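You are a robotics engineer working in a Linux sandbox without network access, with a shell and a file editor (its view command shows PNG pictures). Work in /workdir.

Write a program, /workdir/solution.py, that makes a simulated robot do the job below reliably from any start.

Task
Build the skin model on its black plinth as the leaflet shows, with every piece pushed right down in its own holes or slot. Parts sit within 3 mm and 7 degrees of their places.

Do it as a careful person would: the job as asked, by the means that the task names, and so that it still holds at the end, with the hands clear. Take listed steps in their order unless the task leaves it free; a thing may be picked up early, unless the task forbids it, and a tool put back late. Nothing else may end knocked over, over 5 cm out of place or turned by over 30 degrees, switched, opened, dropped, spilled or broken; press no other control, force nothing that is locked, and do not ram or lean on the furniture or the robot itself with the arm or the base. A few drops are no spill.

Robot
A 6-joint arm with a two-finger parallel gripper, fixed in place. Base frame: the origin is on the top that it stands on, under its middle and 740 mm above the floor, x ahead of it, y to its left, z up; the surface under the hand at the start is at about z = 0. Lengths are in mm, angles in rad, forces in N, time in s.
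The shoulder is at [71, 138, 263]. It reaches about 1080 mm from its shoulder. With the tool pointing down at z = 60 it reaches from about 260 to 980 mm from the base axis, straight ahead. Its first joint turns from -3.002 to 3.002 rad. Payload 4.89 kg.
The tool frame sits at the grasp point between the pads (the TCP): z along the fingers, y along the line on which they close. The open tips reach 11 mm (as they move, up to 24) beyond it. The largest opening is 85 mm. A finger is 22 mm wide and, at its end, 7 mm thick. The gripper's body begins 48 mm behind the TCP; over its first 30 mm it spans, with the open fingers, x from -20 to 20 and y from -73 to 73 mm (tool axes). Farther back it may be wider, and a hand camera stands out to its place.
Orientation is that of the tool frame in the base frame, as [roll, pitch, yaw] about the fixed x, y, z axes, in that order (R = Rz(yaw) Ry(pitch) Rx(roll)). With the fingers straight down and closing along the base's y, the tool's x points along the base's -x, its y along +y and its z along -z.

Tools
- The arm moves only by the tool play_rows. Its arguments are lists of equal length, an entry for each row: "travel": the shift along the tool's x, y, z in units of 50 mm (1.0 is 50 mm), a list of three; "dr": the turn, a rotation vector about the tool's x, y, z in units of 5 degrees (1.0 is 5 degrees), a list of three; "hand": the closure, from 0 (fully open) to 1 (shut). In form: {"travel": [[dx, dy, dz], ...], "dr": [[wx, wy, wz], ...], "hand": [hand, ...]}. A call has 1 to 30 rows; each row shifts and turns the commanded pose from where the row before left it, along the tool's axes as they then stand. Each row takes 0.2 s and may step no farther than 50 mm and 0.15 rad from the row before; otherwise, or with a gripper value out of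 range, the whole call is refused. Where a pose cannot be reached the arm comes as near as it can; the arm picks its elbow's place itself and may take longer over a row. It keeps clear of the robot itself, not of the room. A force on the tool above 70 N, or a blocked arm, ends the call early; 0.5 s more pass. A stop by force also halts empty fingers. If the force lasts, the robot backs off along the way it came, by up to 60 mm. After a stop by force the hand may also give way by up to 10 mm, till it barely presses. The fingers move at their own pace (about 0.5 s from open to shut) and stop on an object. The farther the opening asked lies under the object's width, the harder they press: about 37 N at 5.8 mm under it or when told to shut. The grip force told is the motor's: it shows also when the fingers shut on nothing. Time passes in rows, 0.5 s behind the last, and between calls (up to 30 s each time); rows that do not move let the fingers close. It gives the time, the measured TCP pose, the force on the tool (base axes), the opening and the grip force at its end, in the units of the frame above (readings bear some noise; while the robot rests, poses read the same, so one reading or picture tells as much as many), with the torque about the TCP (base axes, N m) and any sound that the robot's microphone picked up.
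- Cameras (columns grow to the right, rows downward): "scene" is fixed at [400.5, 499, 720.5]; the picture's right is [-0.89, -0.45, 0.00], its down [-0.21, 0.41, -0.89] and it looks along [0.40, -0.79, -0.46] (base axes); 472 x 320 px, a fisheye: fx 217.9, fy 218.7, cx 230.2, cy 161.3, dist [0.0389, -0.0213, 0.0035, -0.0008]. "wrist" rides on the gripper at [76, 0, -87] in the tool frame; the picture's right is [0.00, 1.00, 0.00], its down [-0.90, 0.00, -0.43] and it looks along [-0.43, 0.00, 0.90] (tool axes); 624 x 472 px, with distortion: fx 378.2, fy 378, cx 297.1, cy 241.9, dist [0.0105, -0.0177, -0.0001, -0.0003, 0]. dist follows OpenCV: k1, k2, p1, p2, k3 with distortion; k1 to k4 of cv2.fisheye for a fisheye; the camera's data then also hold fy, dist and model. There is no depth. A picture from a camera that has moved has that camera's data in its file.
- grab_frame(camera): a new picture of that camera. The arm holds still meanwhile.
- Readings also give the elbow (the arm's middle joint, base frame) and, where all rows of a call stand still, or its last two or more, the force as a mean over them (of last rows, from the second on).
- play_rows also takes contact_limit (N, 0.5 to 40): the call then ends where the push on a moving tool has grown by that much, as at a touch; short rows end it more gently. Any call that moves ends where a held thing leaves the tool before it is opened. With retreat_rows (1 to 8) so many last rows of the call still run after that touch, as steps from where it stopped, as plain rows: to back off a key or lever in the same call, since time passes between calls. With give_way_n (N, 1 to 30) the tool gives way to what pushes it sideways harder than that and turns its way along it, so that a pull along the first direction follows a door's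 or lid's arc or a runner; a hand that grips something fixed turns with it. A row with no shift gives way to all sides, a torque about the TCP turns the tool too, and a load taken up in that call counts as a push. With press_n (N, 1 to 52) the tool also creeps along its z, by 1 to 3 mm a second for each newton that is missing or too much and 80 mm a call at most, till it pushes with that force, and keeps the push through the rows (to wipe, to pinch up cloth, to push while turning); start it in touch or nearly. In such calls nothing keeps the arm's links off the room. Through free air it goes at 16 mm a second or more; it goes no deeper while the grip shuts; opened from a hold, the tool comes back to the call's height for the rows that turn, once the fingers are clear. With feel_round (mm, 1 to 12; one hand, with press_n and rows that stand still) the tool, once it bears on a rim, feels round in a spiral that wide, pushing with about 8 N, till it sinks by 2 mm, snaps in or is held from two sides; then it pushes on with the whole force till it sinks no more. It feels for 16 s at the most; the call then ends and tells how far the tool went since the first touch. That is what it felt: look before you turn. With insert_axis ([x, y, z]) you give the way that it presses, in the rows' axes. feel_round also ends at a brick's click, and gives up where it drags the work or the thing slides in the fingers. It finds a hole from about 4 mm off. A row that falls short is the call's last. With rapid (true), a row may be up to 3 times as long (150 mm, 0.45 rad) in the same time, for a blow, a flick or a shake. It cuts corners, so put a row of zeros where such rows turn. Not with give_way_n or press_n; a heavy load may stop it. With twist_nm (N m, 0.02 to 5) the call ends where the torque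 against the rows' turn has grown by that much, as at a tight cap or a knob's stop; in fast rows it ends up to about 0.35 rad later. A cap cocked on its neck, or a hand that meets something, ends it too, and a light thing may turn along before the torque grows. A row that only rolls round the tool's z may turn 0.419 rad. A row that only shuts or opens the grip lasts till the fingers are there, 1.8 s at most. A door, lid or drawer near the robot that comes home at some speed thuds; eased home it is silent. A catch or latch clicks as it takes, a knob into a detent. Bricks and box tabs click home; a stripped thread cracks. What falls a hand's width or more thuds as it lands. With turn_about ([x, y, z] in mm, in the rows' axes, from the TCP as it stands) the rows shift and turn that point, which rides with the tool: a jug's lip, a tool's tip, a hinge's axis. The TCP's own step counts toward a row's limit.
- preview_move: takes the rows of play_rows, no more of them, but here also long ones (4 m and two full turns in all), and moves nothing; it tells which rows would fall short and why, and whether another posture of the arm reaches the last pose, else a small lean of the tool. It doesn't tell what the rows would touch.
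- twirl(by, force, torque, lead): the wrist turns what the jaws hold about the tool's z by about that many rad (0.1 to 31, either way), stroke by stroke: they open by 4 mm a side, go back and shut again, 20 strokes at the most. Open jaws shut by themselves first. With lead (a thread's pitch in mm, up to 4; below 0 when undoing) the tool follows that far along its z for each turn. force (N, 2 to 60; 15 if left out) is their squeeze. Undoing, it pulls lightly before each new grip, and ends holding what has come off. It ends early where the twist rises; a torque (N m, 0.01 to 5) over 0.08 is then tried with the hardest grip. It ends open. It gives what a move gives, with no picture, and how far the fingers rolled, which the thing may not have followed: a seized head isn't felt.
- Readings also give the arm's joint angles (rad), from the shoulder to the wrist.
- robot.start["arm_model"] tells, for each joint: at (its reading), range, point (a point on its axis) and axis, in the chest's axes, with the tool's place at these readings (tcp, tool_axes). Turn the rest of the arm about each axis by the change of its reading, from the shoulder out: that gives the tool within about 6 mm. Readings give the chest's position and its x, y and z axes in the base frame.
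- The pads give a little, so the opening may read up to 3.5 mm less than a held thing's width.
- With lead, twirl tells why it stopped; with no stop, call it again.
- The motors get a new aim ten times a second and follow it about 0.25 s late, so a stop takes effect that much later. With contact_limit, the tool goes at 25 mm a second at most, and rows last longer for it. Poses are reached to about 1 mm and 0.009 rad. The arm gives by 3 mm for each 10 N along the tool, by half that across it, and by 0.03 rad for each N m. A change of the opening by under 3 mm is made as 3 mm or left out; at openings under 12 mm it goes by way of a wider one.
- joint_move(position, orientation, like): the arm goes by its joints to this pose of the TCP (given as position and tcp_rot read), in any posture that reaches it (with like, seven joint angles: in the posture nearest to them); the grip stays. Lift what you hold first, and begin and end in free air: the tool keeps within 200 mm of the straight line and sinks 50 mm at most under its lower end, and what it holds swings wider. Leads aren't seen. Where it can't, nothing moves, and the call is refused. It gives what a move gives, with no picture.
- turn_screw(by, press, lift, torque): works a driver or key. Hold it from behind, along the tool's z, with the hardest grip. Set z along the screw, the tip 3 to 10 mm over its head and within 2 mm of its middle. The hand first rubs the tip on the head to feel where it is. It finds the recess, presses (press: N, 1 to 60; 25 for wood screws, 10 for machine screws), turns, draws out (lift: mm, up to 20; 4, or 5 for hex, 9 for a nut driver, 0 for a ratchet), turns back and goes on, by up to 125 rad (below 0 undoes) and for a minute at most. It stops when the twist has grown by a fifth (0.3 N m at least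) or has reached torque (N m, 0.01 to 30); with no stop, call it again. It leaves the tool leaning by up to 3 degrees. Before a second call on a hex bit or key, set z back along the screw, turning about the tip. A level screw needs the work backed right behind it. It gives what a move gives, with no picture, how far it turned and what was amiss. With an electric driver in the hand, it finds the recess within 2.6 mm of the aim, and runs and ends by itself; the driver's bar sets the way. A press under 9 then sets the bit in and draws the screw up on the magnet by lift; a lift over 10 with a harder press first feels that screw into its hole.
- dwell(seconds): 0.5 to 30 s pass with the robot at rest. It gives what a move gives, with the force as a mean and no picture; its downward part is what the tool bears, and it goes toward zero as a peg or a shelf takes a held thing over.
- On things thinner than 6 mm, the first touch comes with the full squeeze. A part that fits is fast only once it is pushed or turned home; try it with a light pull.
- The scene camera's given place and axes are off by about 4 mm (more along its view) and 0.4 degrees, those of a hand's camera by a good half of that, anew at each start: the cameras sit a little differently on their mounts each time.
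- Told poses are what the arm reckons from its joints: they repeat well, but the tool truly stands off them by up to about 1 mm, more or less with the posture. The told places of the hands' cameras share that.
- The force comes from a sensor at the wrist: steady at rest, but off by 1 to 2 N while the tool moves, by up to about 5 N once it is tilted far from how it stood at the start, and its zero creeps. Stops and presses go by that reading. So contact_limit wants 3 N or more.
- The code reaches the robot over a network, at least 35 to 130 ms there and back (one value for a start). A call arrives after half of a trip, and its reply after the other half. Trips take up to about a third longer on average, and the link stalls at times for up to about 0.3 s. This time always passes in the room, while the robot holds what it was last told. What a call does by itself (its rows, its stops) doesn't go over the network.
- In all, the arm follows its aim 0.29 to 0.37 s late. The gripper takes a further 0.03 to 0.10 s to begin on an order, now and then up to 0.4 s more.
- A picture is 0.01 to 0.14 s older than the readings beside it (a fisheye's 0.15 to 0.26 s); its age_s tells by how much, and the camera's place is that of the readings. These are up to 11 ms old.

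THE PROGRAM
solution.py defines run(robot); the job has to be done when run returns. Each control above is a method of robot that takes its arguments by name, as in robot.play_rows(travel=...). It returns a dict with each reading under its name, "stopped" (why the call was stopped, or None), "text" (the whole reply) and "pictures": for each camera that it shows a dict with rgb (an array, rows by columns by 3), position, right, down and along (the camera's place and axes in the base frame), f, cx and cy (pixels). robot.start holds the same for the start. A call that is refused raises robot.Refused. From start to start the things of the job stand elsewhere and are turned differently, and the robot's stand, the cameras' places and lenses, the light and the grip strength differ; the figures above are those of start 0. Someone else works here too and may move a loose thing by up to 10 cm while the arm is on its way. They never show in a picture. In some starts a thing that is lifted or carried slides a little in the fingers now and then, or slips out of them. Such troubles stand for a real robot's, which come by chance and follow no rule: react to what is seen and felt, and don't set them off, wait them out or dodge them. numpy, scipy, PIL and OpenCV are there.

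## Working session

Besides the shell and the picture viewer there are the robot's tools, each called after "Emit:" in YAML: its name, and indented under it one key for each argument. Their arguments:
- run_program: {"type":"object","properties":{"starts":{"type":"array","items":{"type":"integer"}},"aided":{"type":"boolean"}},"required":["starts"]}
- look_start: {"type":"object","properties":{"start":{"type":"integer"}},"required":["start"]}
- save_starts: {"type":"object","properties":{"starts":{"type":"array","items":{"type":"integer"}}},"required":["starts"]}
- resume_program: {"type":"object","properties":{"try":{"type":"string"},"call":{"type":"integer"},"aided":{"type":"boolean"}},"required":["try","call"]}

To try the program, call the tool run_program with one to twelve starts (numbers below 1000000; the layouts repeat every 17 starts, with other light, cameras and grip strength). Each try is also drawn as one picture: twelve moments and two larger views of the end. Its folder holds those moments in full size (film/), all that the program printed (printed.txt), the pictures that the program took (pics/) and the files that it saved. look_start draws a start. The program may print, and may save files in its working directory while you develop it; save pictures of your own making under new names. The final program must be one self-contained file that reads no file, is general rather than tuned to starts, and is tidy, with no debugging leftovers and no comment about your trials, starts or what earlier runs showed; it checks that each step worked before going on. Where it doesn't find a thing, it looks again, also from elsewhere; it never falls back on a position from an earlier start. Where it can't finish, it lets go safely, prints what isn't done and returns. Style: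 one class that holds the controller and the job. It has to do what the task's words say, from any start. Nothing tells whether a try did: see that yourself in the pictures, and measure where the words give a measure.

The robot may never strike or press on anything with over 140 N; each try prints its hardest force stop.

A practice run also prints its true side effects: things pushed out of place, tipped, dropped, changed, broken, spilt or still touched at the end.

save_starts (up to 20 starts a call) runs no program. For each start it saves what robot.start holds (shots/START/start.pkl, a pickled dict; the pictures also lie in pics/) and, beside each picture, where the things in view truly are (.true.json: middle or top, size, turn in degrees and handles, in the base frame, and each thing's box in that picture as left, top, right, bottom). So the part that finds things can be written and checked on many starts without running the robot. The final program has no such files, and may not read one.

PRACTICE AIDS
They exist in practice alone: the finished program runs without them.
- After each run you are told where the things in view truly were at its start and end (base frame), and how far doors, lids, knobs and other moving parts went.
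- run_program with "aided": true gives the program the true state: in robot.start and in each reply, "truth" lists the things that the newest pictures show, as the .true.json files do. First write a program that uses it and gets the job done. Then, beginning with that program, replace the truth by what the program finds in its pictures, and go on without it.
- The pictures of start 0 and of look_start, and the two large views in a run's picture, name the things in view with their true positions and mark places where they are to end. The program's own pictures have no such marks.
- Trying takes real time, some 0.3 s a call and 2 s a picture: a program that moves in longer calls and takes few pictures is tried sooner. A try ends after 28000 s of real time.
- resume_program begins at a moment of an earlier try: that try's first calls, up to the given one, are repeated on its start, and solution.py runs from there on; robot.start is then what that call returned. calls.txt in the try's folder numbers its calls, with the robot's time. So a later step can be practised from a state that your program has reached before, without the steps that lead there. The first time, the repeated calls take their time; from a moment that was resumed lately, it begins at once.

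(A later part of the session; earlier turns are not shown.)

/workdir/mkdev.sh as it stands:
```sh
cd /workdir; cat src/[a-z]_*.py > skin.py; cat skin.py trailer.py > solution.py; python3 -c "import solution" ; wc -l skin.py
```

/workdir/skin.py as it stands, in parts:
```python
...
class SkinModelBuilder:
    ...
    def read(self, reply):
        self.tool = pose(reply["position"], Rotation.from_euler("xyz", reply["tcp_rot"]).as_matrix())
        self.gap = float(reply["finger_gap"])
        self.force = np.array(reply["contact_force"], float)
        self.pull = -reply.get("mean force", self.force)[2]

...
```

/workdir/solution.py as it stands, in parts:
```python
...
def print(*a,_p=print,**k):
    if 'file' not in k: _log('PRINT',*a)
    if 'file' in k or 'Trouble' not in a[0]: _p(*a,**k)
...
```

Emit:
run_program:
  starts: [2015,1041,1042,1043,1044,1045,1046,1053]
  aided: false

```text
start 2015: the program ran to its end; ended at 1226 s after 648 calls; force stops 0; side effects: none; picture: runs/035_start2015/film.png
truly, at the start (base frame, mm): skin model plinth middle [610.0, 30.0, 50.0], turned -45.0 degrees; fat layer middle [295.0, -182.0, 19.0], turned 45.0 degrees; dermis layer middle [354.0, -240.0, 24.0], turned 45.0 degrees; epidermis layer middle [412.0, -299.0, 11.0], turned 45.0 degrees; model artery middle [953.0, 213.0, 15.0], turned -73.0 degrees; model vein middle [905.0, 248.0, 6.0], turned 3.0 degrees; model sweat gland middle [747.0, 64.0, 23.0], turned 170.0 degrees; model mole middle [783.0, 112.0, 17.0], turned -90.0 degrees; model oil gland middle [798.0, 183.0, 24.0], turned 45.0 degrees; model nerve ending middle [789.0, 358.0, 20.0], turned -125.0 degrees; model hair middle [668.0, 180.0, 57.0], turned 45.0 degrees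; model hair middle [693.0, 205.0, 57.0], turned 45.0 degrees; model hair middle [718.0, 230.0, 57.0], turned 45.0 degrees; epidermis name tab middle [745.0, 196.0, 22.0], turned 45.0 degrees; dermis name tab middle [791.0, 242.0, 22.0], turned 45.0 degrees; fat name tab middle [699.0, 150.0, 22.0], turned 45.0 degrees
truly, at the end (base frame, mm): skin model plinth middle [610.0, 29.0, 50.0], turned -46.0 degrees; fat layer middle [625.0, 44.0, 33.0], turned -45.0 degrees; dermis layer middle [599.0, 70.0, 68.0], turned -45.0 degrees; epidermis layer middle [570.0, 98.0, 95.0], turned -45.0 degrees; model artery middle [678.0, -10.0, 51.0], turned -45.0 degrees; model vein middle [701.0, -33.0, 51.0], turned 135.0 degrees; model sweat gland middle [641.0, 10.0, 95.0], turned -131.0 degrees; model mole middle [582.0, 109.0, 103.0], turned 135.0 degrees; model oil gland middle [612.0, 40.0, 94.0], turned 29.0 degrees; model nerve ending middle [643.0, 42.0, 96.0], turned -171.0 degrees; model hair middle [542.0, 109.0, 101.0], turned -150.0 degrees; model hair middle [561.0, 90.0, 101.0], turned 120.0 degrees; model hair middle [580.0, 71.0, 101.0], turned 30.0 degrees; epidermis name tab middle [523.0, 54.0, 36.0], turned -46.0 degrees; dermis name tab middle [586.0, -11.0, 36.0], turned 134.0 degrees; fat name tab middle [641.0, -67.0, 36.0], turned 135.0 degrees
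The skin model is built.

start 1041: the program ran to its end; ended at 1057 s after 565 calls; force stops 0; side effects: none; picture: runs/035_start1041/film.png
truly, at the start (base frame, mm): skin model plinth middle [560.0, -39.0, 50.0], turned 122.0 degrees; fat layer middle [293.0, -188.0, 19.0], turned 48.0 degrees; dermis layer middle [355.0, -244.0, 24.0], turned 48.0 degrees; epidermis layer middle [417.0, -299.0, 11.0], turned 48.0 degrees; model artery middle [930.0, 237.0, 15.0], turned 133.0 degrees; model vein middle [863.0, 279.0, 6.0], turned 144.0 degrees; model sweat gland middle [814.0, 109.0, 12.0], turned 39.0 degrees; model mole middle [776.0, 82.0, 17.0], turned -176.0 degrees; model oil gland middle [963.0, 222.0, 18.0], turned 146.0 degrees; model nerve ending middle [734.0, 272.0, 24.0], turned -87.0 degrees; model hair middle [668.0, 181.0, 57.0], turned 45.0 degrees; model hair middle [693.0, 205.0, 57.0], turned 45.0 degrees; model hair middle [718.0, 230.0, 57.0], turned 45.0 degrees; epidermis name tab middle [745.0, 196.0, 22.0], turned 45.0 degrees; dermis name tab middle [790.0, 242.0, 22.0], turned 45.0 degrees; fat name tab middle [699.0, 150.0, 22.0], turned 45.0 degrees
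truly, at the end (base frame, mm): skin model plinth middle [559.0, -40.0, 50.0], turned 122.0 degrees; fat layer middle [543.0, -50.0, 33.0], turned 121.0 degrees; dermis layer middle [562.0, -82.0, 68.0], turned 121.0 degrees; epidermis layer middle [583.0, -117.0, 95.0], turned 121.0 degrees; model artery middle [503.0, 14.0, 51.0], turned 120.0 degrees; model vein middle [487.0, 43.0, 51.0], turned -59.0 degrees; model sweat gland middle [535.0, -14.0, 95.0], turned -117.0 degrees; model mole middle [570.0, -124.0, 103.0], turned 65.0 degrees; model oil gland middle [556.0, -50.0, 94.0], turned -18.0 degrees; model nerve ending middle [525.0, -45.0, 96.0], turned 154.0 degrees; model hair middle [593.0, -111.0, 101.0], turned -104.0 degrees; model hair middle [607.0, -134.0, 101.0], turned 1.0 degrees; model hair middle [579.0, -87.0, 101.0], turned -103.0 degrees; epidermis name tab middle [638.0, -83.0, 36.0], turned -58.0 degrees; dermis name tab middle [592.0, -6.0, 36.0], turned 122.0 degrees; fat name tab middle [551.0, 60.0, 36.0], turned 122.0 degrees
The skin model is built.

start 1042: the program ran to its end; ended at 948 s after 518 calls; force stops 0; side effects: none; picture: runs/035_start1042/film.png
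truly, at the start (base frame, mm): skin model plinth middle [407.0, -438.0, 50.0], turned -170.0 degrees; fat layer middle [333.0, -723.0, 19.0], turned 91.0 degrees; dermis layer middle [416.0, -721.0, 24.0], turned 91.0 degrees; epidermis layer middle [499.0, -719.0, 11.0], turned 91.0 degrees; model artery middle [474.0, -104.0, 21.0], turned -12.0 degrees; model vein middle [442.0, 26.0, 15.0], turned 70.0 degrees; model sweat gland middle [518.0, -209.0, 23.0], turned 139.0 degrees; model mole middle [472.0, -219.0, 17.0], turned -63.0 degrees; model oil gland middle [361.0, -91.0, 22.0], turned -104.0 degrees; model nerve ending middle [435.0, -59.0, 26.0], turned 90.0 degrees; model hair middle [345.0, -200.0, 57.0], turned 90.0 degrees; model hair middle [345.0, -165.0, 57.0], turned 90.0 degrees; model hair middle [345.0, -130.0, 57.0], turned 90.0 degrees; epidermis name tab middle [388.0, -135.0, 22.0], turned 90.0 degrees; dermis name tab middle [388.0, -70.0, 22.0], turned 90.0 degrees; fat name tab middle [388.0, -200.0, 22.0], turned 90.0 degrees
truly, at the end (base frame, mm): skin model plinth middle [407.0, -438.0, 50.0], turned -170.0 degrees; fat layer middle [411.0, -458.0, 33.0], turned -170.0 degrees; dermis layer middle [448.0, -451.0, 68.0], turned -170.0 degrees; epidermis layer middle [487.0, -445.0, 95.0], turned -170.0 degrees; model artery middle [337.0, -471.0, 51.0], turned -170.0 degrees; model vein middle [305.0, -477.0, 51.0], turned 10.0 degrees; model sweat gland middle [374.0, -451.0, 95.0], turned 88.0 degrees; model mole middle [489.0, -459.0, 103.0], turned 7.0 degrees; model oil gland middle [415.0, -445.0, 94.0], turned -169.0 degrees; model nerve ending middle [399.0, -472.0, 96.0], turned 26.0 degrees; model hair middle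 [459.0, -437.0, 101.0], turned -20.0 degrees; model hair middle [512.0, -428.0, 101.0], turned 160.0 degrees; model hair middle [485.0, -432.0, 101.0], turned -66.0 degrees; epidermis name tab middle [477.0, -381.0, 36.0], turned -170.0 degrees; dermis name tab middle [389.0, -396.0, 36.0], turned -170.0 degrees; fat name tab middle [311.0, -409.0, 36.0], turned 10.0 degrees
The skin model is built.

start 1043: the simulator could not run this start; take another

start 1044: the program ran to its end; ended at 1051 s after 548 calls; force stops 0; side effects: none; picture: runs/035_start1044/film.png
truly, at the start (base frame, mm): skin model plinth middle [528.0, -39.0, 50.0], turned 135.0 degrees; fat layer middle [297.0, -185.0, 19.0], turned 46.0 degrees; dermis layer middle [357.0, -243.0, 24.0], turned 46.0 degrees; epidermis layer middle [416.0, -301.0, 11.0], turned 46.0 degrees; model artery middle [736.0, 319.0, 15.0], turned -57.0 degrees; model vein middle [932.0, 255.0, 15.0], turned 162.0 degrees; model sweat gland middle [776.0, 77.0, 12.0], turned -130.0 degrees; model mole middle [832.0, 109.0, 17.0], turned -41.0 degrees; model oil gland middle [783.0, 287.0, 22.0], turned 85.0 degrees; model nerve ending middle [810.0, 162.0, 26.0], turned -118.0 degrees; model hair middle [668.0, 180.0, 57.0], turned 45.0 degrees; model hair middle [693.0, 205.0, 57.0], turned 45.0 degrees; model hair middle [718.0, 230.0, 57.0], turned 45.0 degrees; epidermis name tab middle [745.0, 196.0, 22.0], turned 45.0 degrees; dermis name tab middle [791.0, 242.0, 22.0], turned 45.0 degrees; fat name tab middle [699.0, 150.0, 22.0], turned 45.0 degrees
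truly, at the end (base frame, mm): skin model plinth middle [528.0, -39.0, 50.0], turned 135.0 degrees; fat layer middle [513.0, -54.0, 33.0], turned 136.0 degrees; dermis layer middle [541.0, -80.0, 68.0], turned 135.0 degrees; epidermis layer middle [569.0, -108.0, 95.0], turned 135.0 degrees; model artery middle [459.0, -1.0, 51.0], turned -44.0 degrees; model vein middle [436.0, 22.0, 51.0], turned -44.0 degrees; model sweat gland middle [498.0, -21.0, 95.0], turned -135.0 degrees; model mole middle [558.0, -118.0, 103.0], turned -162.0 degrees; model oil gland middle [528.0, -51.0, 94.0], turned 145.0 degrees; model nerve ending middle [496.0, -52.0, 96.0], turned 92.0 degrees; model hair middle [577.0, -100.0, 101.0], turned -90.0 degrees; model hair middle [596.0, -119.0, 101.0], turned 90.0 degrees; model hair middle [558.0, -81.0, 101.0], turned 135.0 degrees; epidermis name tab middle [615.0, -62.0, 36.0], turned 135.0 degrees; dermis name tab middle [551.0, 1.0, 36.0], turned -45.0 degrees; fat name tab middle [496.0, 56.0, 36.0], turned 135.0 degrees
The skin model is built.

start 1045: the program ran to its end; ended at 981 s after 519 calls; force stops 0; side effects: none; picture: runs/035_start1045/film.png
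truly, at the start (base frame, mm): skin model plinth middle [531.0, 72.0, 50.0], turned -54.0 degrees; fat layer middle [240.0, -89.0, 19.0], turned 47.0 degrees; dermis layer middle [300.0, -145.0, 24.0], turned 47.0 degrees; epidermis layer middle [361.0, -202.0, 11.0], turned 47.0 degrees; model artery middle [875.0, 304.0, 15.0], turned -13.0 degrees; model vein middle [725.0, 373.0, 17.0], turned 142.0 degrees; model sweat gland middle [733.0, 177.0, 23.0], turned -171.0 degrees; model mole middle [660.0, 147.0, 17.0], turned 58.0 degrees; model oil gland middle [724.0, 294.0, 20.0], turned 132.0 degrees; model nerve ending middle [675.0, 337.0, 24.0], turned 58.0 degrees; model hair middle [598.0, 251.0, 57.0], turned 45.0 degrees; model hair middle [622.0, 276.0, 57.0], turned 45.0 degrees; model hair middle [647.0, 301.0, 57.0], turned 45.0 degrees; epidermis name tab middle [674.0, 267.0, 22.0], turned 45.0 degrees; dermis name tab middle [718.0, 314.0, 22.0], turned 45.0 degrees; fat name tab middle [628.0, 221.0, 22.0], turned 45.0 degrees
truly, at the end (base frame, mm): skin model plinth middle [529.0, 72.0, 50.0], turned -53.0 degrees; fat layer middle [546.0, 85.0, 33.0], turned -52.0 degrees; dermis layer middle [522.0, 114.0, 68.0], turned -53.0 degrees; epidermis layer middle [498.0, 146.0, 95.0], turned -53.0 degrees; model artery middle [593.0, 25.0, 51.0], turned 128.0 degrees; model vein middle [613.0, -1.0, 51.0], turned -52.0 degrees; model sweat gland middle [556.0, 49.0, 95.0], turned -131.0 degrees; model mole middle [511.0, 154.0, 103.0], turned 125.0 degrees; model oil gland middle [531.0, 82.0, 94.0], turned 46.0 degrees; model nerve ending middle [562.0, 80.0, 96.0], turned -159.0 degrees; model hair middle [472.0, 161.0, 101.0], turned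 -128.0 degrees; model hair middle [487.0, 139.0, 101.0], turned 112.0 degrees; model hair middle [504.0, 118.0, 101.0], turned -127.0 degrees; epidermis name tab middle [446.0, 107.0, 36.0], turned -53.0 degrees; dermis name tab middle [501.0, 35.0, 36.0], turned 127.0 degrees; fat name tab middle [548.0, -27.0, 36.0], turned -53.0 degrees
The skin model is built.

start 1046: the program ran to its end; ended at 1028 s after 556 calls; force stops 0; side effects: none; picture: runs/035_start1046/film.png
truly, at the start (base frame, mm): skin model plinth middle [610.0, 30.0, 50.0], turned -45.0 degrees; fat layer middle [295.0, -182.0, 19.0], turned 45.0 degrees; dermis layer middle [354.0, -240.0, 24.0], turned 45.0 degrees; epidermis layer middle [412.0, -299.0, 11.0], turned 45.0 degrees; model artery middle [953.0, 213.0, 15.0], turned -73.0 degrees; model vein middle [905.0, 248.0, 6.0], turned 3.0 degrees; model sweat gland middle [747.0, 64.0, 23.0], turned 170.0 degrees; model mole middle [783.0, 112.0, 17.0], turned -90.0 degrees; model oil gland middle [798.0, 183.0, 24.0], turned 45.0 degrees; model nerve ending middle [789.0, 358.0, 20.0], turned -125.0 degrees; model hair middle [668.0, 180.0, 57.0], turned 45.0 degrees; model hair middle [693.0, 205.0, 57.0], turned 45.0 degrees; model hair middle [718.0, 230.0, 57.0], turned 45.0 degrees; epidermis name tab middle [745.0, 196.0, 22.0], turned 45.0 degrees; dermis name tab middle [791.0, 242.0, 22.0], turned 45.0 degrees; fat name tab middle [699.0, 150.0, 22.0], turned 45.0 degrees
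truly, at the end (base frame, mm): skin model plinth middle [610.0, 30.0, 50.0], turned -45.0 degrees; fat layer middle [625.0, 44.0, 33.0], turned -45.0 degrees; dermis layer middle [598.0, 71.0, 68.0], turned -45.0 degrees; epidermis layer middle [570.0, 99.0, 95.0], turned -46.0 degrees; model artery middle [678.0, -10.0, 51.0], turned 135.0 degrees; model vein middle [701.0, -33.0, 51.0], turned 134.0 degrees; model sweat gland middle [640.0, 11.0, 95.0], turned 50.0 degrees; model mole middle [581.0, 109.0, 103.0], turned 134.0 degrees; model oil gland middle [610.0, 41.0, 94.0], turned -47.0 degrees; model nerve ending middle [642.0, 43.0, 96.0], turned 39.0 degrees; model hair middle [541.0, 110.0, 101.0], turned -166.0 degrees; model hair middle [560.0, 91.0, 101.0], turned 119.0 degrees; model hair middle [579.0, 72.0, 101.0], turned 60.0 degrees; epidermis name tab middle [524.0, 54.0, 36.0], turned -45.0 degrees; dermis name tab middle [587.0, -10.0, 36.0], turned 135.0 degrees; fat name tab middle [642.0, -66.0, 36.0], turned -45.0 degrees
The skin model is built.

start 1053: the program ran to its end; ended at 962 s after 511 calls; force stops 0; side effects: none; picture: runs/035_start1053/film.png
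truly, at the start (base frame, mm): skin model plinth middle [416.0, -421.0, 50.0], turned -174.0 degrees; fat layer middle [335.0, -712.0, 19.0], turned 92.0 degrees; dermis layer middle [418.0, -710.0, 24.0], turned 92.0 degrees; epidermis layer middle [501.0, -707.0, 11.0], turned 92.0 degrees; model artery middle [492.0, -90.0, 21.0], turned 90.0 degrees; model vein middle [413.0, 4.0, 6.0], turned -81.0 degrees; model sweat gland middle [487.0, -190.0, 23.0], turned -119.0 degrees; model mole middle [435.0, -153.0, 19.0], turned 90.0 degrees; model nerve ending middle [516.0, 12.0, 20.0], turned 94.0 degrees; model parts tray middle [420.0, -130.0, 18.0], turned 90.0 degrees
truly, at the end (base frame, mm): skin model plinth middle [416.0, -421.0, 50.0], turned -174.0 degrees; fat layer middle [418.0, -441.0, 33.0], turned -174.0 degrees; dermis layer middle [455.0, -437.0, 68.0], turned -174.0 degrees; epidermis layer middle [495.0, -433.0, 95.0], turned -174.0 degrees; model artery middle [343.0, -449.0, 51.0], turned -174.0 degrees; model vein middle [311.0, -453.0, 51.0], turned 6.0 degrees; model sweat gland middle [382.0, -433.0, 95.0], turned -140.0 degrees; model mole middle [496.0, -448.0, 103.0], turned -53.0 degrees; model oil gland middle [424.0, -429.0, 94.0], turned 126.0 degrees; model nerve ending middle [406.0, -455.0, 96.0], turned 115.0 degrees; model hair middle [468.0, -423.0, 101.0], turned -24.0 degrees; model hair middle [521.0, -418.0, 101.0], turned 141.0 degrees; model hair middle [494.0, -421.0, 101.0], turned -69.0 degrees; epidermis name tab middle [489.0, -368.0, 36.0], turned -174.0 degrees; dermis name tab middle [399.0, -378.0, 36.0], turned -174.0 degrees; fat name tab middle [322.0, -386.0, 36.0], turned 6.0 degrees
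The skin model is built.
```

```bash
cd /workdir && ls runs | tail -12 && grep -E 'Trouble|leaflet_aside' runs/035_*/dev.txt | cut -c1-220 | head -40; awk 'length>120' skin.py | wc -l; wc -l skin.py solution.py
```

```text
034_start2014
034_start2015
034_start2016
034_start2017
034_start2018
035_start1041
035_start1042
035_start1044
035_start1045
035_start1046
035_start1053
035_start2015
runs/035_start1041/dev.txt:[19] leaflet_aside span [-3.14  3.14] None 
runs/035_start1041/dev.txt:[112] PRINT Trouble: the epidermis layer does not lie as it seemed to.
runs/035_start1042/dev.txt:[19] leaflet_aside span [-3.14  3.14] None 
runs/035_start1042/dev.txt:[262] PRINT Trouble: the nerve ending does not lie as it seemed to.
runs/035_start1044/dev.txt:[19] leaflet_aside span [-0.48  3.14] d[58.  0.  0.] r[ 0. -0.  0.] (4s)
runs/035_start1045/dev.txt:[19] leaflet_aside span [-3.14  3.14] None 
runs/035_start1046/dev.txt:[19] leaflet_aside span [-0.36  3.14] d[108.  -0.   0.] r[ 0. -0. -0.] 
runs/035_start1053/dev.txt:[19] leaflet_aside span [-3.14  3.14] None 
runs/035_start2015/dev.txt:[19] leaflet_aside span [-0.38  3.14] d[108.  -0.   0.] r[-0.  0. -0.] (7s)
runs/035_start2015/dev.txt:[166] PRINT Trouble: the artery slipped out of the fingers.
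runs/035_start2015/dev.txt:[583] PRINT Trouble: the fat tab slipped out of the fingers.
0
  1817 skin.py
  1900 solution.py
  3717 total
```

```bash
cd /workdir && sh mkdev.sh; cp skin.py solution.py; cp skin.py final_candidate_036.py; python3 -c "import ast,sys; ast.parse(open('solution.py').read()); print('ok')"; grep -nE 'open\(|np\.load|pickle|imwrite|truth|TODO|debug' solution.py; tail -20 solution.py; cat runs/035_start2015/printed.txt | tail -5
```

```text
1817 skin.py
ok
            print("Not done: the leaflet is not back in its place.")

    def park(self):
        self.set_gap(OPEN)
        if "plinth" in self.poses:
            self.look(self.middle("plinth")[None], 400, 25, 1, ["plinth"] + self.built)

    def build(self):
        """Does the whole job, leaves the table in order and tells what is not done."""
        for step in (self.work, self.let_go, self.return_leaflet, self.park):
            try:
                self.attempt(step)
            except LookupError as trouble:
                print(f"Giving up: {trouble}.")
        missing = [name for name in SEATS if name not in self.built]
        print(f"Not done: {', '.join(missing)}." if missing else "The skin model is built.")


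def run(robot):
    SkinModelBuilder(robot).build()
The skin model is built.
```

Emit:
run_program:
  starts: [1047,1048,1049,1050,1051,1052,1054,1055,1056,1057,1058,1060]

```text
start 1047: the program ran to its end; ended at 989 s after 529 calls; force stops 0; side effects: none; picture: runs/036_start1047/film.png
truly, at the start (base frame, mm): skin model plinth middle [573.0, -9.0, 50.0], turned 112.0 degrees; fat layer middle [307.0, -168.0, 19.0], turned 46.0 degrees; dermis layer middle [367.0, -226.0, 24.0], turned 46.0 degrees; epidermis layer middle [426.0, -284.0, 11.0], turned 46.0 degrees; skin model leaflet middle [430.0, 253.0, 133.0], turned 42.0 degrees
truly, at the end (base frame, mm): skin model plinth middle [572.0, -10.0, 50.0], turned 112.0 degrees; fat layer middle [553.0, -17.0, 33.0], turned 112.0 degrees; dermis layer middle [568.0, -51.0, 68.0], turned 112.0 degrees; epidermis layer middle [582.0, -88.0, 95.0], turned 112.0 degrees; model artery middle [525.0, 52.0, 51.0], turned 112.0 degrees; model vein middle [513.0, 83.0, 51.0], turned 112.0 degrees; model sweat gland middle [553.0, 20.0, 95.0], turned -118.0 degrees; model mole middle [569.0, -93.0, 103.0], turned -168.0 degrees; model oil gland middle [568.0, -19.0, 94.0], turned 98.0 degrees; model nerve ending middle [538.0, -8.0, 96.0], turned -119.0 degrees; model hair middle [593.0, -84.0, 101.0], turned 51.0 degrees; model hair middle [603.0, -109.0, 101.0], turned 51.0 degrees; model hair middle [584.0, -59.0, 101.0], turned 67.0 degrees; epidermis name tab middle [643.0, -66.0, 36.0], turned -68.0 degrees; dermis name tab middle [610.0, 18.0, 36.0], turned 111.0 degrees; fat name tab middle [581.0, 90.0, 36.0], turned 112.0 degrees
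The skin model is built.

start 1048: the program ran to its end; ended at 1064 s after 559 calls; force stops 0; side effects: none; picture: runs/036_start1048/film.png
truly, at the start (base frame, mm): skin model plinth middle [424.0, -437.0, 50.0], turned -179.0 degrees; fat layer middle [337.0, -691.0, 19.0], turned 84.0 degrees; dermis layer middle [420.0, -700.0, 24.0], turned 84.0 degrees; epidermis layer middle [502.0, -709.0, 11.0], turned 84.0 degrees; model artery middle [419.0, 16.0, 15.0], turned 36.0 degrees; model vein middle [312.0, 30.0, 6.0], turned 130.0 degrees; model sweat gland middle [500.0, -149.0, 23.0], turned 80.0 degrees; model mole middle [494.0, -188.0, 17.0], turned -75.0 degrees; model oil gland middle [484.0, 13.0, 8.0], turned 180.0 degrees; model nerve ending middle [522.0, 32.0, 20.0], turned 129.0 degrees; fat name tab middle [388.0, -200.0, 22.0], turned 90.0 degrees; model parts tray middle [420.0, -130.0, 18.0], turned 90.0 degrees
truly, at the end (base frame, mm): skin model plinth middle [425.0, -437.0, 50.0], turned -179.0 degrees; fat layer middle [425.0, -457.0, 33.0], turned -179.0 degrees; dermis layer middle [462.0, -457.0, 68.0], turned -179.0 degrees; epidermis layer middle [502.0, -456.0, 95.0], turned -179.0 degrees; model artery middle [351.0, -458.0, 51.0], turned -180.0 degrees; model vein middle [317.0, -458.0, 51.0], turned 1.0 degrees; model sweat gland middle [389.0, -445.0, 95.0], turned 127.0 degrees; model mole middle [502.0, -471.0, 103.0], turned 106.0 degrees; model oil gland middle [431.0, -445.0, 94.0], turned 164.0 degrees; model nerve ending middle [410.0, -469.0, 96.0], turned 102.0 degrees; model hair middle [503.0, -445.0, 101.0], turned -75.0 degrees; model hair middle [529.0, -444.0, 101.0],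 turned 120.0 degrees; model hair middle [475.0, -444.0, 101.0], turned -30.0 degrees; epidermis name tab middle [502.0, -391.0, 36.0], turned -178.0 degrees; dermis name tab middle [412.0, -393.0, 36.0], turned -180.0 degrees; fat name tab middle [334.0, -394.0, 36.0], turned 1.0 degrees
Trouble: the fingers missed the oil gland.
The skin model is built.

start 1049: the program ran to its end; ended at 1064 s after 565 calls; force stops 0; side effects: none; picture: runs/036_start1049/film.png
truly, at the start (base frame, mm): skin model plinth middle [553.0, -1.0, 50.0], turned -95.0 degrees; fat layer middle [262.0, -156.0, 19.0], turned 45.0 degrees; dermis layer middle [320.0, -215.0, 24.0], turned 45.0 degrees; epidermis layer middle [378.0, -274.0, 11.0], turned 45.0 degrees; model artery middle [815.0, 190.0, 21.0], turned 45.0 degrees; model vein middle [877.0, 233.0, 17.0], turned -49.0 degrees; model sweat gland middle [761.0, 146.0, 23.0], turned -89.0 degrees; model mole middle [667.0, 137.0, 17.0], turned -121.0 degrees; model oil gland middle [929.0, 253.0, 18.0], turned -64.0 degrees; model nerve ending middle [853.0, 268.0, 20.0], turned -117.0 degrees; model hair middle [633.0, 216.0, 57.0], turned 45.0 degrees; model hair middle [658.0, 240.0, 57.0], turned 45.0 degrees; model hair middle [682.0, 265.0, 57.0], turned 45.0 degrees; epidermis name tab middle [709.0, 231.0, 22.0], turned 45.0 degrees; dermis name tab middle [755.0, 277.0, 22.0], turned 45.0 degrees; fat name tab middle [663.0, 185.0, 22.0], turned 45.0 degrees
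truly, at the end (base frame, mm): skin model plinth middle [556.0, 2.0, 50.0], turned -95.0 degrees; fat layer middle [577.0, 0.0, 33.0], turned -94.0 degrees; dermis layer middle [579.0, 38.0, 68.0], turned -95.0 degrees; epidermis layer middle [582.0, 78.0, 95.0], turned -95.0 degrees; model artery middle [570.0, -74.0, 51.0], turned 86.0 degrees; model vein middle [569.0, -108.0, 51.0], turned -95.0 degrees; model sweat gland middle [561.0, -34.0, 95.0], turned -48.0 degrees; model mole middle [597.0, 77.0, 103.0], turned 53.0 degrees; model oil gland middle [565.0, 8.0, 94.0], turned -54.0 degrees; model nerve ending middle [587.0, -15.0, 96.0], turned 117.0 degrees; model hair middle [570.0, 79.0, 101.0], turned 69.0 degrees; model hair middle [568.0, 53.0, 101.0], turned -170.0 degrees; model hair middle [572.0, 106.0, 101.0], turned -140.0 degrees; epidermis name tab middle [518.0, 84.0, 36.0], turned -95.0 degrees; dermis name tab middle [509.0, -5.0, 36.0], turned -96.0 degrees; fat name tab middle [503.0, -83.0, 36.0], turned -95.0 degrees
Trouble: the nerve ending does not lie as it seemed to.
The skin model is built.

start 1050: the program ran to its end; ended at 1225 s after 602 calls; force stops 0; side effects: none; picture: runs/036_start1050/film.png
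truly, at the start (base frame, mm): skin model plinth middle [576.0, 17.0, 50.0], turned 125.0 degrees; fat layer middle [293.0, -122.0, 19.0], turned 38.0 degrees; dermis layer middle [343.0, -188.0, 24.0], turned 38.0 degrees; epidermis layer middle [394.0, -254.0, 11.0], turned 38.0 degrees; model artery middle [762.0, 343.0, 17.0], turned -35.0 degrees; model vein middle [887.0, 263.0, 15.0], turned 12.0 degrees; model sweat gland middle [704.0, 121.0, 23.0], turned -125.0 degrees; model mole middle [784.0, 136.0, 13.0], turned -134.0 degrees; model oil gland middle [852.0, 307.0, 18.0], turned -4.0 degrees; model hair middle [633.0, 216.0, 57.0], turned 45.0 degrees; model hair middle [658.0, 240.0, 57.0], turned 45.0 degrees; model hair middle [682.0, 265.0, 57.0], turned 45.0 degrees; epidermis name tab middle [709.0, 231.0, 22.0], turned 45.0 degrees; dermis name tab middle [755.0, 277.0, 22.0], turned 45.0 degrees; fat name tab middle [663.0, 185.0, 22.0], turned 45.0 degrees; skin model leaflet middle [331.0, 225.0, 133.0], turned 53.0 degrees
truly, at the end (base frame, mm): skin model plinth middle [576.0, 16.0, 50.0], turned 124.0 degrees; fat layer middle [559.0, 4.0, 33.0], turned 125.0 degrees; dermis layer middle [580.0, -26.0, 68.0], turned 124.0 degrees; epidermis layer middle [603.0, -59.0, 95.0], turned 124.0 degrees; model artery middle [516.0, 66.0, 51.0], turned -55.0 degrees; model vein middle [497.0, 93.0, 51.0], turned 124.0 degrees; model sweat gland middle [550.0, 41.0, 95.0], turned -32.0 degrees; model mole middle [591.0, -67.0, 103.0], turned -15.0 degrees; model oil gland middle [573.0, 6.0, 94.0], turned 30.0 degrees; model nerve ending middle [542.0, 10.0, 96.0], turned -166.0 degrees; model hair middle [597.0, -30.0, 101.0], turned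 -145.0 degrees; model hair middle [628.0, -75.0, 101.0], turned -1.0 degrees; model hair middle [612.0, -52.0, 101.0], turned 79.0 degrees; epidermis name tab middle [657.0, -23.0, 36.0], turned -56.0 degrees; dermis name tab middle [606.0, 51.0, 36.0], turned 124.0 degrees; fat name tab middle [562.0, 115.0, 36.0], turned 124.0 degrees
Trouble: the first hair does not go into its place.
The skin model is built.

start 1051: the program ran to its end; ended at 1059 s after 567 calls; force stops 0; side effects: none; picture: runs/036_start1051/film.png
truly, at the start (base frame, mm): skin model plinth middle [573.0, -30.0, 50.0], turned 127.0 degrees; fat layer middle [296.0, -173.0, 19.0], turned 44.0 degrees; dermis layer middle [354.0, -233.0, 24.0], turned 44.0 degrees; epidermis layer middle [459.0, -242.0, 11.0], turned 55.0 degrees; model artery middle [954.0, 216.0, 15.0], turned 97.0 degrees; model vein middle [873.0, 307.0, 15.0], turned -26.0 degrees; model sweat gland middle [817.0, 105.0, 13.0], turned -131.0 degrees; model mole middle [775.0, 88.0, 17.0], turned 15.0 degrees; model oil gland middle [754.0, 263.0, 22.0], turned 61.0 degrees; model nerve ending middle [921.0, 261.0, 20.0], turned 147.0 degrees; model hair middle [671.0, 173.0, 57.0], turned 45.0 degrees; model hair middle [696.0, 198.0, 57.0], turned 45.0 degrees; model hair middle [720.0, 223.0, 57.0], turned 45.0 degrees; epidermis name tab middle [747.0, 189.0, 22.0], turned 45.0 degrees; dermis name tab middle [793.0, 236.0, 22.0], turned 45.0 degrees; fat name tab middle [702.0, 143.0, 22.0], turned 45.0 degrees
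truly, at the end (base frame, mm): skin model plinth middle [573.0, -30.0, 50.0], turned 127.0 degrees; fat layer middle [557.0, -43.0, 33.0], turned 127.0 degrees; dermis layer middle [580.0, -72.0, 68.0], turned 127.0 degrees; epidermis layer middle [605.0, -104.0, 95.0], turned 127.0 degrees; model artery middle [512.0, 17.0, 51.0], turned -53.0 degrees; model vein middle [491.0, 43.0, 51.0], turned 127.0 degrees; model sweat gland middle [547.0, -7.0, 95.0], turned 100.0 degrees; model mole middle [592.0, -113.0, 103.0], turned 170.0 degrees; model oil gland middle [572.0, -40.0, 94.0], turned -112.0 degrees; model nerve ending middle [540.0, -38.0, 96.0], turned 141.0 degrees; model hair middle [614.0, -97.0, 101.0], turned 22.0 degrees; model hair middle [631.0, -119.0, 101.0], turned -144.0 degrees; model hair middle [598.0, -75.0, 101.0], turned -143.0 degrees; epidermis name tab middle [656.0, -65.0, 36.0], turned 127.0 degrees; dermis name tab middle [602.0, 7.0, 36.0], turned -53.0 degrees; fat name tab middle [555.0, 69.0, 36.0], turned -53.0 degrees
Trouble: the first hair cannot be reached where it lies.
Trouble: the first hair cannot be reached where it lies.
The skin model is built.

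start 1052: the program ran to its end; ended at 1203 s after 605 calls; force stops 0; side effects: none; picture: runs/036_start1052/film.png
truly, at the start (base frame, mm): skin model plinth middle [552.0, -5.0, 50.0], turned -92.0 degrees; fat layer middle [295.0, -182.0, 19.0], turned 45.0 degrees; dermis layer middle [354.0, -240.0, 24.0], turned 45.0 degrees; epidermis layer middle [379.0, -335.0, 11.0], turned 39.0 degrees; model artery middle [916.0, 167.0, 20.0], turned 136.0 degrees; model vein middle [896.0, 284.0, 15.0], turned -26.0 degrees; model sweat gland middle [787.0, 58.0, 23.0], turned 77.0 degrees; model mole middle [845.0, 114.0, 12.0], turned -130.0 degrees; model oil gland middle [743.0, 256.0, 22.0], turned -156.0 degrees; model nerve ending middle [806.0, 355.0, 20.0], turned 42.0 degrees; model hair middle [676.0, 178.0, 57.0], turned 46.0 degrees; model hair middle [700.0, 203.0, 57.0], turned 46.0 degrees; model hair middle [725.0, 228.0, 57.0], turned 46.0 degrees; epidermis name tab middle [752.0, 195.0, 22.0], turned 46.0 degrees; dermis name tab middle [797.0, 241.0, 22.0], turned 46.0 degrees; fat name tab middle [707.0, 148.0, 22.0], turned 46.0 degrees
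truly, at the end (base frame, mm): skin model plinth middle [551.0, -7.0, 50.0], turned -92.0 degrees; fat layer middle [571.0, -8.0, 33.0], turned -92.0 degrees; dermis layer middle [572.0, 30.0, 68.0], turned -93.0 degrees; epidermis layer middle [574.0, 70.0, 95.0], turned -93.0 degrees; model artery middle [569.0, -83.0, 51.0], turned -92.0 degrees; model vein middle [567.0, -116.0, 51.0], turned -92.0 degrees; model sweat gland middle [557.0, -42.0, 95.0], turned 178.0 degrees; model mole middle [589.0, 68.0, 103.0], turned -43.0 degrees; model oil gland middle [558.0, 0.0, 94.0], turned 112.0 degrees; model nerve ending middle [581.0, -22.0, 96.0], turned 160.0 degrees; model hair middle [560.0, 44.0, 101.0], turned 28.0 degrees; model hair middle [561.0, 70.0, 101.0], turned 102.0 degrees; model hair middle [563.0, 97.0, 101.0], turned -168.0 degrees; epidermis name tab middle [509.0, 73.0, 36.0], turned -92.0 degrees; dermis name tab middle [506.0, -18.0, 36.0], turned -92.0 degrees; fat name tab middle [503.0, -96.0, 36.0], turned -92.0 degrees
Trouble: the epidermis layer does not lie as it seemed to.
The skin model is built.

start 1054: the program ran to its end; ended at 1057 s after 557 calls; force stops 0; side effects: none; picture: runs/036_start1054/film.png
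truly, at the start (base frame, mm): skin model plinth middle [616.0, 31.0, 50.0], turned -48.0 degrees; fat layer middle [300.0, -180.0, 19.0], turned 45.0 degrees; dermis layer middle [359.0, -238.0, 24.0], turned 45.0 degrees; epidermis layer middle [418.0, -297.0, 11.0], turned 45.0 degrees; model artery middle [780.0, 288.0, 19.0], turned -14.0 degrees; model vein middle [859.0, 248.0, 17.0], turned -52.0 degrees; model sweat gland middle [821.0, 104.0, 23.0], turned -175.0 degrees; model mole middle [750.0, 88.0, 17.0], turned 66.0 degrees; model oil gland middle [834.0, 187.0, 24.0], turned -90.0 degrees; model nerve ending middle [718.0, 295.0, 20.0], turned 41.0 degrees; model hair middle [668.0, 180.0, 57.0], turned 45.0 degrees; model hair middle [693.0, 205.0, 57.0], turned 45.0 degrees; model hair middle [718.0, 230.0, 57.0], turned 45.0 degrees; epidermis name tab middle [745.0, 196.0, 22.0], turned 45.0 degrees; dermis name tab middle [791.0, 242.0, 22.0], turned 45.0 degrees; fat name tab middle [699.0, 150.0, 22.0], turned 45.0 degrees
truly, at the end (base frame, mm): skin model plinth middle [611.0, 31.0, 50.0], turned -47.0 degrees; fat layer middle [627.0, 44.0, 33.0], turned -47.0 degrees; dermis layer middle [600.0, 72.0, 68.0], turned -48.0 degrees; epidermis layer middle [573.0, 101.0, 95.0], turned -47.0 degrees; model artery middle [679.0, -11.0, 51.0], turned -47.0 degrees; model vein middle [701.0, -35.0, 51.0], turned -47.0 degrees; model sweat gland middle [640.0, 10.0, 95.0], turned -117.0 degrees; model mole middle [585.0, 111.0, 103.0], turned 123.0 degrees; model oil gland middle [612.0, 41.0, 94.0], turned -167.0 degrees; model nerve ending middle [644.0, 42.0, 96.0], turned -51.0 degrees; model hair middle [546.0, 113.0, 101.0], turned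 73.0 degrees; model hair middle [563.0, 94.0, 101.0], turned -62.0 degrees; model hair middle [582.0, 74.0, 101.0], turned 163.0 degrees; epidermis name tab middle [526.0, 57.0, 36.0], turned 133.0 degrees; dermis name tab middle [586.0, -9.0, 36.0], turned -47.0 degrees; fat name tab middle [639.0, -66.0, 36.0], turned -47.0 degrees
The skin model is built.

start 1055: the program ran to its end; ended at 1213 s after 617 calls; force stops 0; side effects: none; picture: runs/036_start1055/film.png
truly, at the start (base frame, mm): skin model plinth middle [532.0, 10.0, 50.0], turned 127.0 degrees; fat layer middle [268.0, -127.0, 19.0], turned 41.0 degrees; dermis layer middle [322.0, -190.0, 24.0], turned 41.0 degrees; epidermis layer middle [377.0, -253.0, 11.0], turned 41.0 degrees; model artery middle [815.0, 190.0, 21.0], turned 45.0 degrees; model vein middle [852.0, 320.0, 15.0], turned 24.0 degrees; model oil gland middle [660.0, 331.0, 8.0], turned -135.0 degrees; model nerve ending middle [747.0, 343.0, 24.0], turned -141.0 degrees; model hair middle [633.0, 216.0, 57.0], turned 45.0 degrees; dermis name tab middle [755.0, 277.0, 22.0], turned 45.0 degrees; fat name tab middle [663.0, 186.0, 22.0], turned 45.0 degrees; skin model leaflet middle [321.0, 219.0, 133.0], turned 41.0 degrees
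truly, at the end (base frame, mm): skin model plinth middle [531.0, 10.0, 50.0], turned 127.0 degrees; fat layer middle [515.0, -2.0, 33.0], turned 127.0 degrees; dermis layer middle [537.0, -31.0, 68.0], turned 127.0 degrees; epidermis layer middle [562.0, -63.0, 95.0], turned 127.0 degrees; model artery middle [469.0, 58.0, 51.0], turned 127.0 degrees; model vein middle [450.0, 84.0, 51.0], turned 127.0 degrees; model sweat gland middle [503.0, 34.0, 95.0], turned -49.0 degrees; model mole middle [550.0, -72.0, 103.0], turned 73.0 degrees; model oil gland middle [528.0, 0.0, 94.0], turned -21.0 degrees; model nerve ending middle [496.0, 3.0, 96.0], turned -56.0 degrees; model hair middle [555.0, -34.0, 101.0], turned 53.0 degrees; model hair middle [571.0, -56.0, 101.0], turned 113.0 degrees; model hair middle [587.0, -77.0, 101.0], turned -112.0 degrees; epidermis name tab middle [614.0, -25.0, 36.0], turned 127.0 degrees; dermis name tab middle [560.0, 47.0, 36.0], turned -53.0 degrees; fat name tab middle [513.0, 109.0, 36.0], turned -53.0 degrees
Trouble: the fingers missed the mole.
The skin model is built.

start 1056: the program ran to its end; ended at 1057 s after 555 calls; force stops 0; side effects: none; picture: runs/036_start1056/film.png
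truly, at the start (base frame, mm): skin model plinth middle [611.0, 13.0, 50.0], turned 82.0 degrees; fat layer middle [747.0, -271.0, 19.0], turned 135.0 degrees; dermis layer middle [806.0, -212.0, 24.0], turned 135.0 degrees; epidermis layer middle [865.0, -154.0, 11.0], turned 135.0 degrees; model artery middle [308.0, 344.0, 15.0], turned -65.0 degrees; model vein middle [433.0, 283.0, 21.0], turned 4.0 degrees; model sweat gland middle [460.0, 213.0, 23.0], turned 57.0 degrees; model mole middle [499.0, 193.0, 17.0], turned 38.0 degrees; model oil gland middle [196.0, 251.0, 18.0], turned 19.0 degrees; model nerve ending middle [268.0, 187.0, 24.0], turned -44.0 degrees; model hair middle [376.0, 96.0, 57.0], turned 133.0 degrees; model hair middle [352.0, 122.0, 57.0], turned 133.0 degrees; model hair middle [328.0, 147.0, 57.0], turned 133.0 degrees; epidermis name tab middle [363.0, 173.0, 22.0], turned 133.0 degrees; dermis name tab middle [319.0, 221.0, 22.0], turned 133.0 degrees; fat name tab middle [407.0, 125.0, 22.0], turned 133.0 degrees
truly, at the end (base frame, mm): skin model plinth middle [611.0, 12.0, 50.0], turned 82.0 degrees; fat layer middle [592.0, 15.0, 33.0], turned 81.0 degrees; dermis layer middle [586.0, -22.0, 68.0], turned 82.0 degrees; epidermis layer middle [581.0, -62.0, 95.0], turned 82.0 degrees; model artery middle [604.0, 89.0, 51.0], turned -99.0 degrees; model vein middle [609.0, 121.0, 51.0], turned -97.0 degrees; model sweat gland middle [608.0, 48.0, 95.0], turned -11.0 degrees; model mole middle [566.0, -59.0, 103.0], turned -16.0 degrees; model oil gland middle [602.0, 6.0, 94.0], turned -156.0 degrees; model nerve ending middle [582.0, 31.0, 96.0], turned -127.0 degrees; model hair middle [596.0, -37.0, 101.0], turned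 172.0 degrees; model hair middle [589.0, -91.0, 101.0], turned -129.0 degrees; model hair middle [592.0, -64.0, 101.0], turned 173.0 degrees; epidermis name tab middle [645.0, -72.0, 36.0], turned 81.0 degrees; dermis name tab middle [657.0, 17.0, 36.0], turned 82.0 degrees; fat name tab middle [668.0, 95.0, 36.0], turned 83.0 degrees
Trouble: the artery does not lie as it seemed to.
The skin model is built.

start 1057: the program ran to its end; ended at 1107 s after 576 calls; force stops 0; side effects: none; picture: runs/036_start1057/film.png
truly, at the start (base frame, mm): skin model plinth middle [561.0, -4.0, 50.0], turned 132.0 degrees; fat layer middle [342.0, -121.0, 19.0], turned 46.0 degrees; dermis layer middle [402.0, -178.0, 24.0], turned 46.0 degrees; epidermis layer middle [502.0, -186.0, 11.0], turned 35.0 degrees; model artery middle [805.0, 325.0, 6.0], turned -166.0 degrees; model vein middle [883.0, 287.0, 15.0], turned -119.0 degrees; model sweat gland middle [820.0, 103.0, 23.0], turned -32.0 degrees; model mole middle [766.0, 81.0, 17.0], turned 119.0 degrees; model oil gland middle [822.0, 183.0, 24.0], turned 147.0 degrees; model nerve ending middle [921.0, 230.0, 20.0], turned -170.0 degrees; model hair middle [662.0, 184.0, 57.0], turned 44.0 degrees; epidermis name tab middle [739.0, 199.0, 22.0], turned 44.0 degrees; fat name tab middle [692.0, 153.0, 22.0], turned 44.0 degrees; layer tray middle [402.0, -178.0, 7.0], turned 46.0 degrees
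truly, at the end (base frame, mm): skin model plinth middle [561.0, -4.0, 50.0], turned 132.0 degrees; fat layer middle [546.0, -18.0, 33.0], turned 132.0 degrees; dermis layer middle [573.0, -46.0, 68.0], turned 132.0 degrees; epidermis layer middle [599.0, -76.0, 95.0], turned 132.0 degrees; model artery middle [496.0, 38.0, 51.0], turned 132.0 degrees; model vein middle [474.0, 62.0, 51.0], turned -48.0 degrees; model sweat gland middle [533.0, 16.0, 95.0], turned -50.0 degrees; model mole middle [588.0, -85.0, 103.0], turned 56.0 degrees; model oil gland middle [561.0, -15.0, 94.0], turned 27.0 degrees; model nerve ending middle [529.0, -16.0, 96.0], turned 69.0 degrees; model hair middle [590.0, -48.0, 101.0], turned 103.0 degrees; model hair middle [626.0, -88.0, 101.0], turned -3.0 degrees; model hair middle [609.0, -68.0, 101.0], turned -153.0 degrees; epidermis name tab middle [648.0, -32.0, 36.0], turned 132.0 degrees; dermis name tab middle [587.0, 34.0, 36.0], turned -48.0 degrees; fat name tab middle [535.0, 92.0, 36.0], turned -47.0 degrees
Trouble: the vein does not lie as it seemed to.
The skin model is built.

start 1058: the program ran to its end; ended at 1033 s after 550 calls; force stops 0; side effects: none; picture: runs/036_start1058/film.png
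truly, at the start (base frame, mm): skin model plinth middle [560.0, -39.0, 50.0], turned 122.0 degrees; fat layer middle [293.0, -188.0, 19.0], turned 48.0 degrees; dermis layer middle [355.0, -244.0, 24.0], turned 48.0 degrees; epidermis layer middle [417.0, -299.0, 11.0], turned 48.0 degrees; model artery middle [930.0, 237.0, 15.0], turned 133.0 degrees; model vein middle [863.0, 279.0, 6.0], turned 144.0 degrees; model sweat gland middle [814.0, 109.0, 12.0], turned 39.0 degrees; model mole middle [776.0, 82.0, 17.0], turned -176.0 degrees; epidermis name tab middle [745.0, 196.0, 22.0], turned 45.0 degrees; dermis name tab middle [790.0, 242.0, 22.0], turned 45.0 degrees; fat name tab middle [699.0, 150.0, 22.0], turned 45.0 degrees; skin model leaflet middle [427.0, 246.0, 133.0], turned 44.0 degrees; layer tray middle [355.0, -244.0, 7.0], turned 48.0 degrees; model parts tray middle [771.0, 177.0, 18.0], turned 45.0 degrees
truly, at the end (base frame, mm): skin model plinth middle [560.0, -40.0, 50.0], turned 121.0 degrees; fat layer middle [542.0, -50.0, 33.0], turned 122.0 degrees; dermis layer middle [562.0, -82.0, 68.0], turned 121.0 degrees; epidermis layer middle [583.0, -116.0, 95.0], turned 121.0 degrees; model artery middle [503.0, 13.0, 51.0], turned 122.0 degrees; model vein middle [485.0, 42.0, 51.0], turned -58.0 degrees; model sweat gland middle [535.0, -14.0, 95.0], turned -67.0 degrees; model mole middle [570.0, -124.0, 103.0], turned 66.0 degrees; model oil gland middle [557.0, -50.0, 94.0], turned 101.0 degrees; model nerve ending middle [525.0, -44.0, 96.0], turned -145.0 degrees; model hair middle [580.0, -87.0, 101.0], turned 16.0 degrees; model hair middle [607.0, -133.0, 101.0], turned 46.0 degrees; model hair middle [593.0, -110.0, 101.0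], turned -104.0 degrees; epidermis name tab middle [639.0, -83.0, 36.0], turned 121.0 degrees; dermis name tab middle [591.0, -6.0, 36.0], turned -58.0 degrees; fat name tab middle [551.0, 60.0, 36.0], turned 122.0 degrees
The skin model is built.

start 1060: the program ran to its end; ended at 1173 s after 590 calls; force stops 0; side effects: none; picture: runs/036_start1060/film.png
truly, at the start (base frame, mm): skin model plinth middle [567.0, 5.0, 50.0], turned 166.0 degrees; fat layer middle [305.0, -171.0, 19.0], turned 43.0 degrees; dermis layer middle [362.0, -232.0, 24.0], turned 43.0 degrees; epidermis layer middle [402.0, -314.0, 11.0], turned -138.0 degrees; model artery middle [761.0, 292.0, 19.0], turned -138.0 degrees; model vein middle [896.0, 181.0, 19.0], turned -150.0 degrees; model sweat gland middle [779.0, 98.0, 23.0], turned 14.0 degrees; model mole middle [691.0, 133.0, 16.0], turned -59.0 degrees; model oil gland middle [687.0, 326.0, 8.0], turned -143.0 degrees; model nerve ending middle [877.0, 275.0, 20.0], turned -23.0 degrees; model hair middle [658.0, 188.0, 57.0], turned 42.0 degrees; model hair middle [683.0, 211.0, 57.0], turned 42.0 degrees; model hair middle [709.0, 235.0, 57.0], turned 42.0 degrees; epidermis name tab middle [735.0, 200.0, 22.0], turned 42.0 degrees; dermis name tab middle [783.0, 244.0, 22.0], turned 42.0 degrees; fat name tab middle [686.0, 156.0, 22.0], turned 42.0 degrees
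truly, at the end (base frame, mm): skin model plinth middle [567.0, 5.0, 50.0], turned 166.0 degrees; fat layer middle [562.0, -15.0, 33.0], turned 166.0 degrees; dermis layer middle [598.0, -23.0, 68.0], turned 166.0 degrees; epidermis layer middle [637.0, -33.0, 95.0], turned 166.0 degrees; model artery middle [489.0, 3.0, 51.0], turned -14.0 degrees; model vein middle [458.0, 11.0, 51.0], turned -15.0 degrees; model sweat gland middle [531.0, 6.0, 95.0], turned -104.0 degrees; model mole middle [633.0, -48.0, 103.0], turned -98.0 degrees; model oil gland middle [572.0, -4.0, 94.0], turned -133.0 degrees; model nerve ending middle [546.0, -22.0, 96.0], turned -128.0 degrees; model hair middle [667.0, -27.0, 101.0], turned 31.0 degrees; model hair middle [640.0, -21.0, 101.0], turned 166.0 degrees; model hair middle [614.0, -14.0, 101.0], turned 1.0 degrees; epidermis name tab middle [653.0, 30.0, 36.0], turned 166.0 degrees; dermis name tab middle [566.0, 52.0, 36.0], turned -15.0 degrees; fat name tab middle [491.0, 71.0, 36.0], turned 166.0 degrees
The skin model is built.
```

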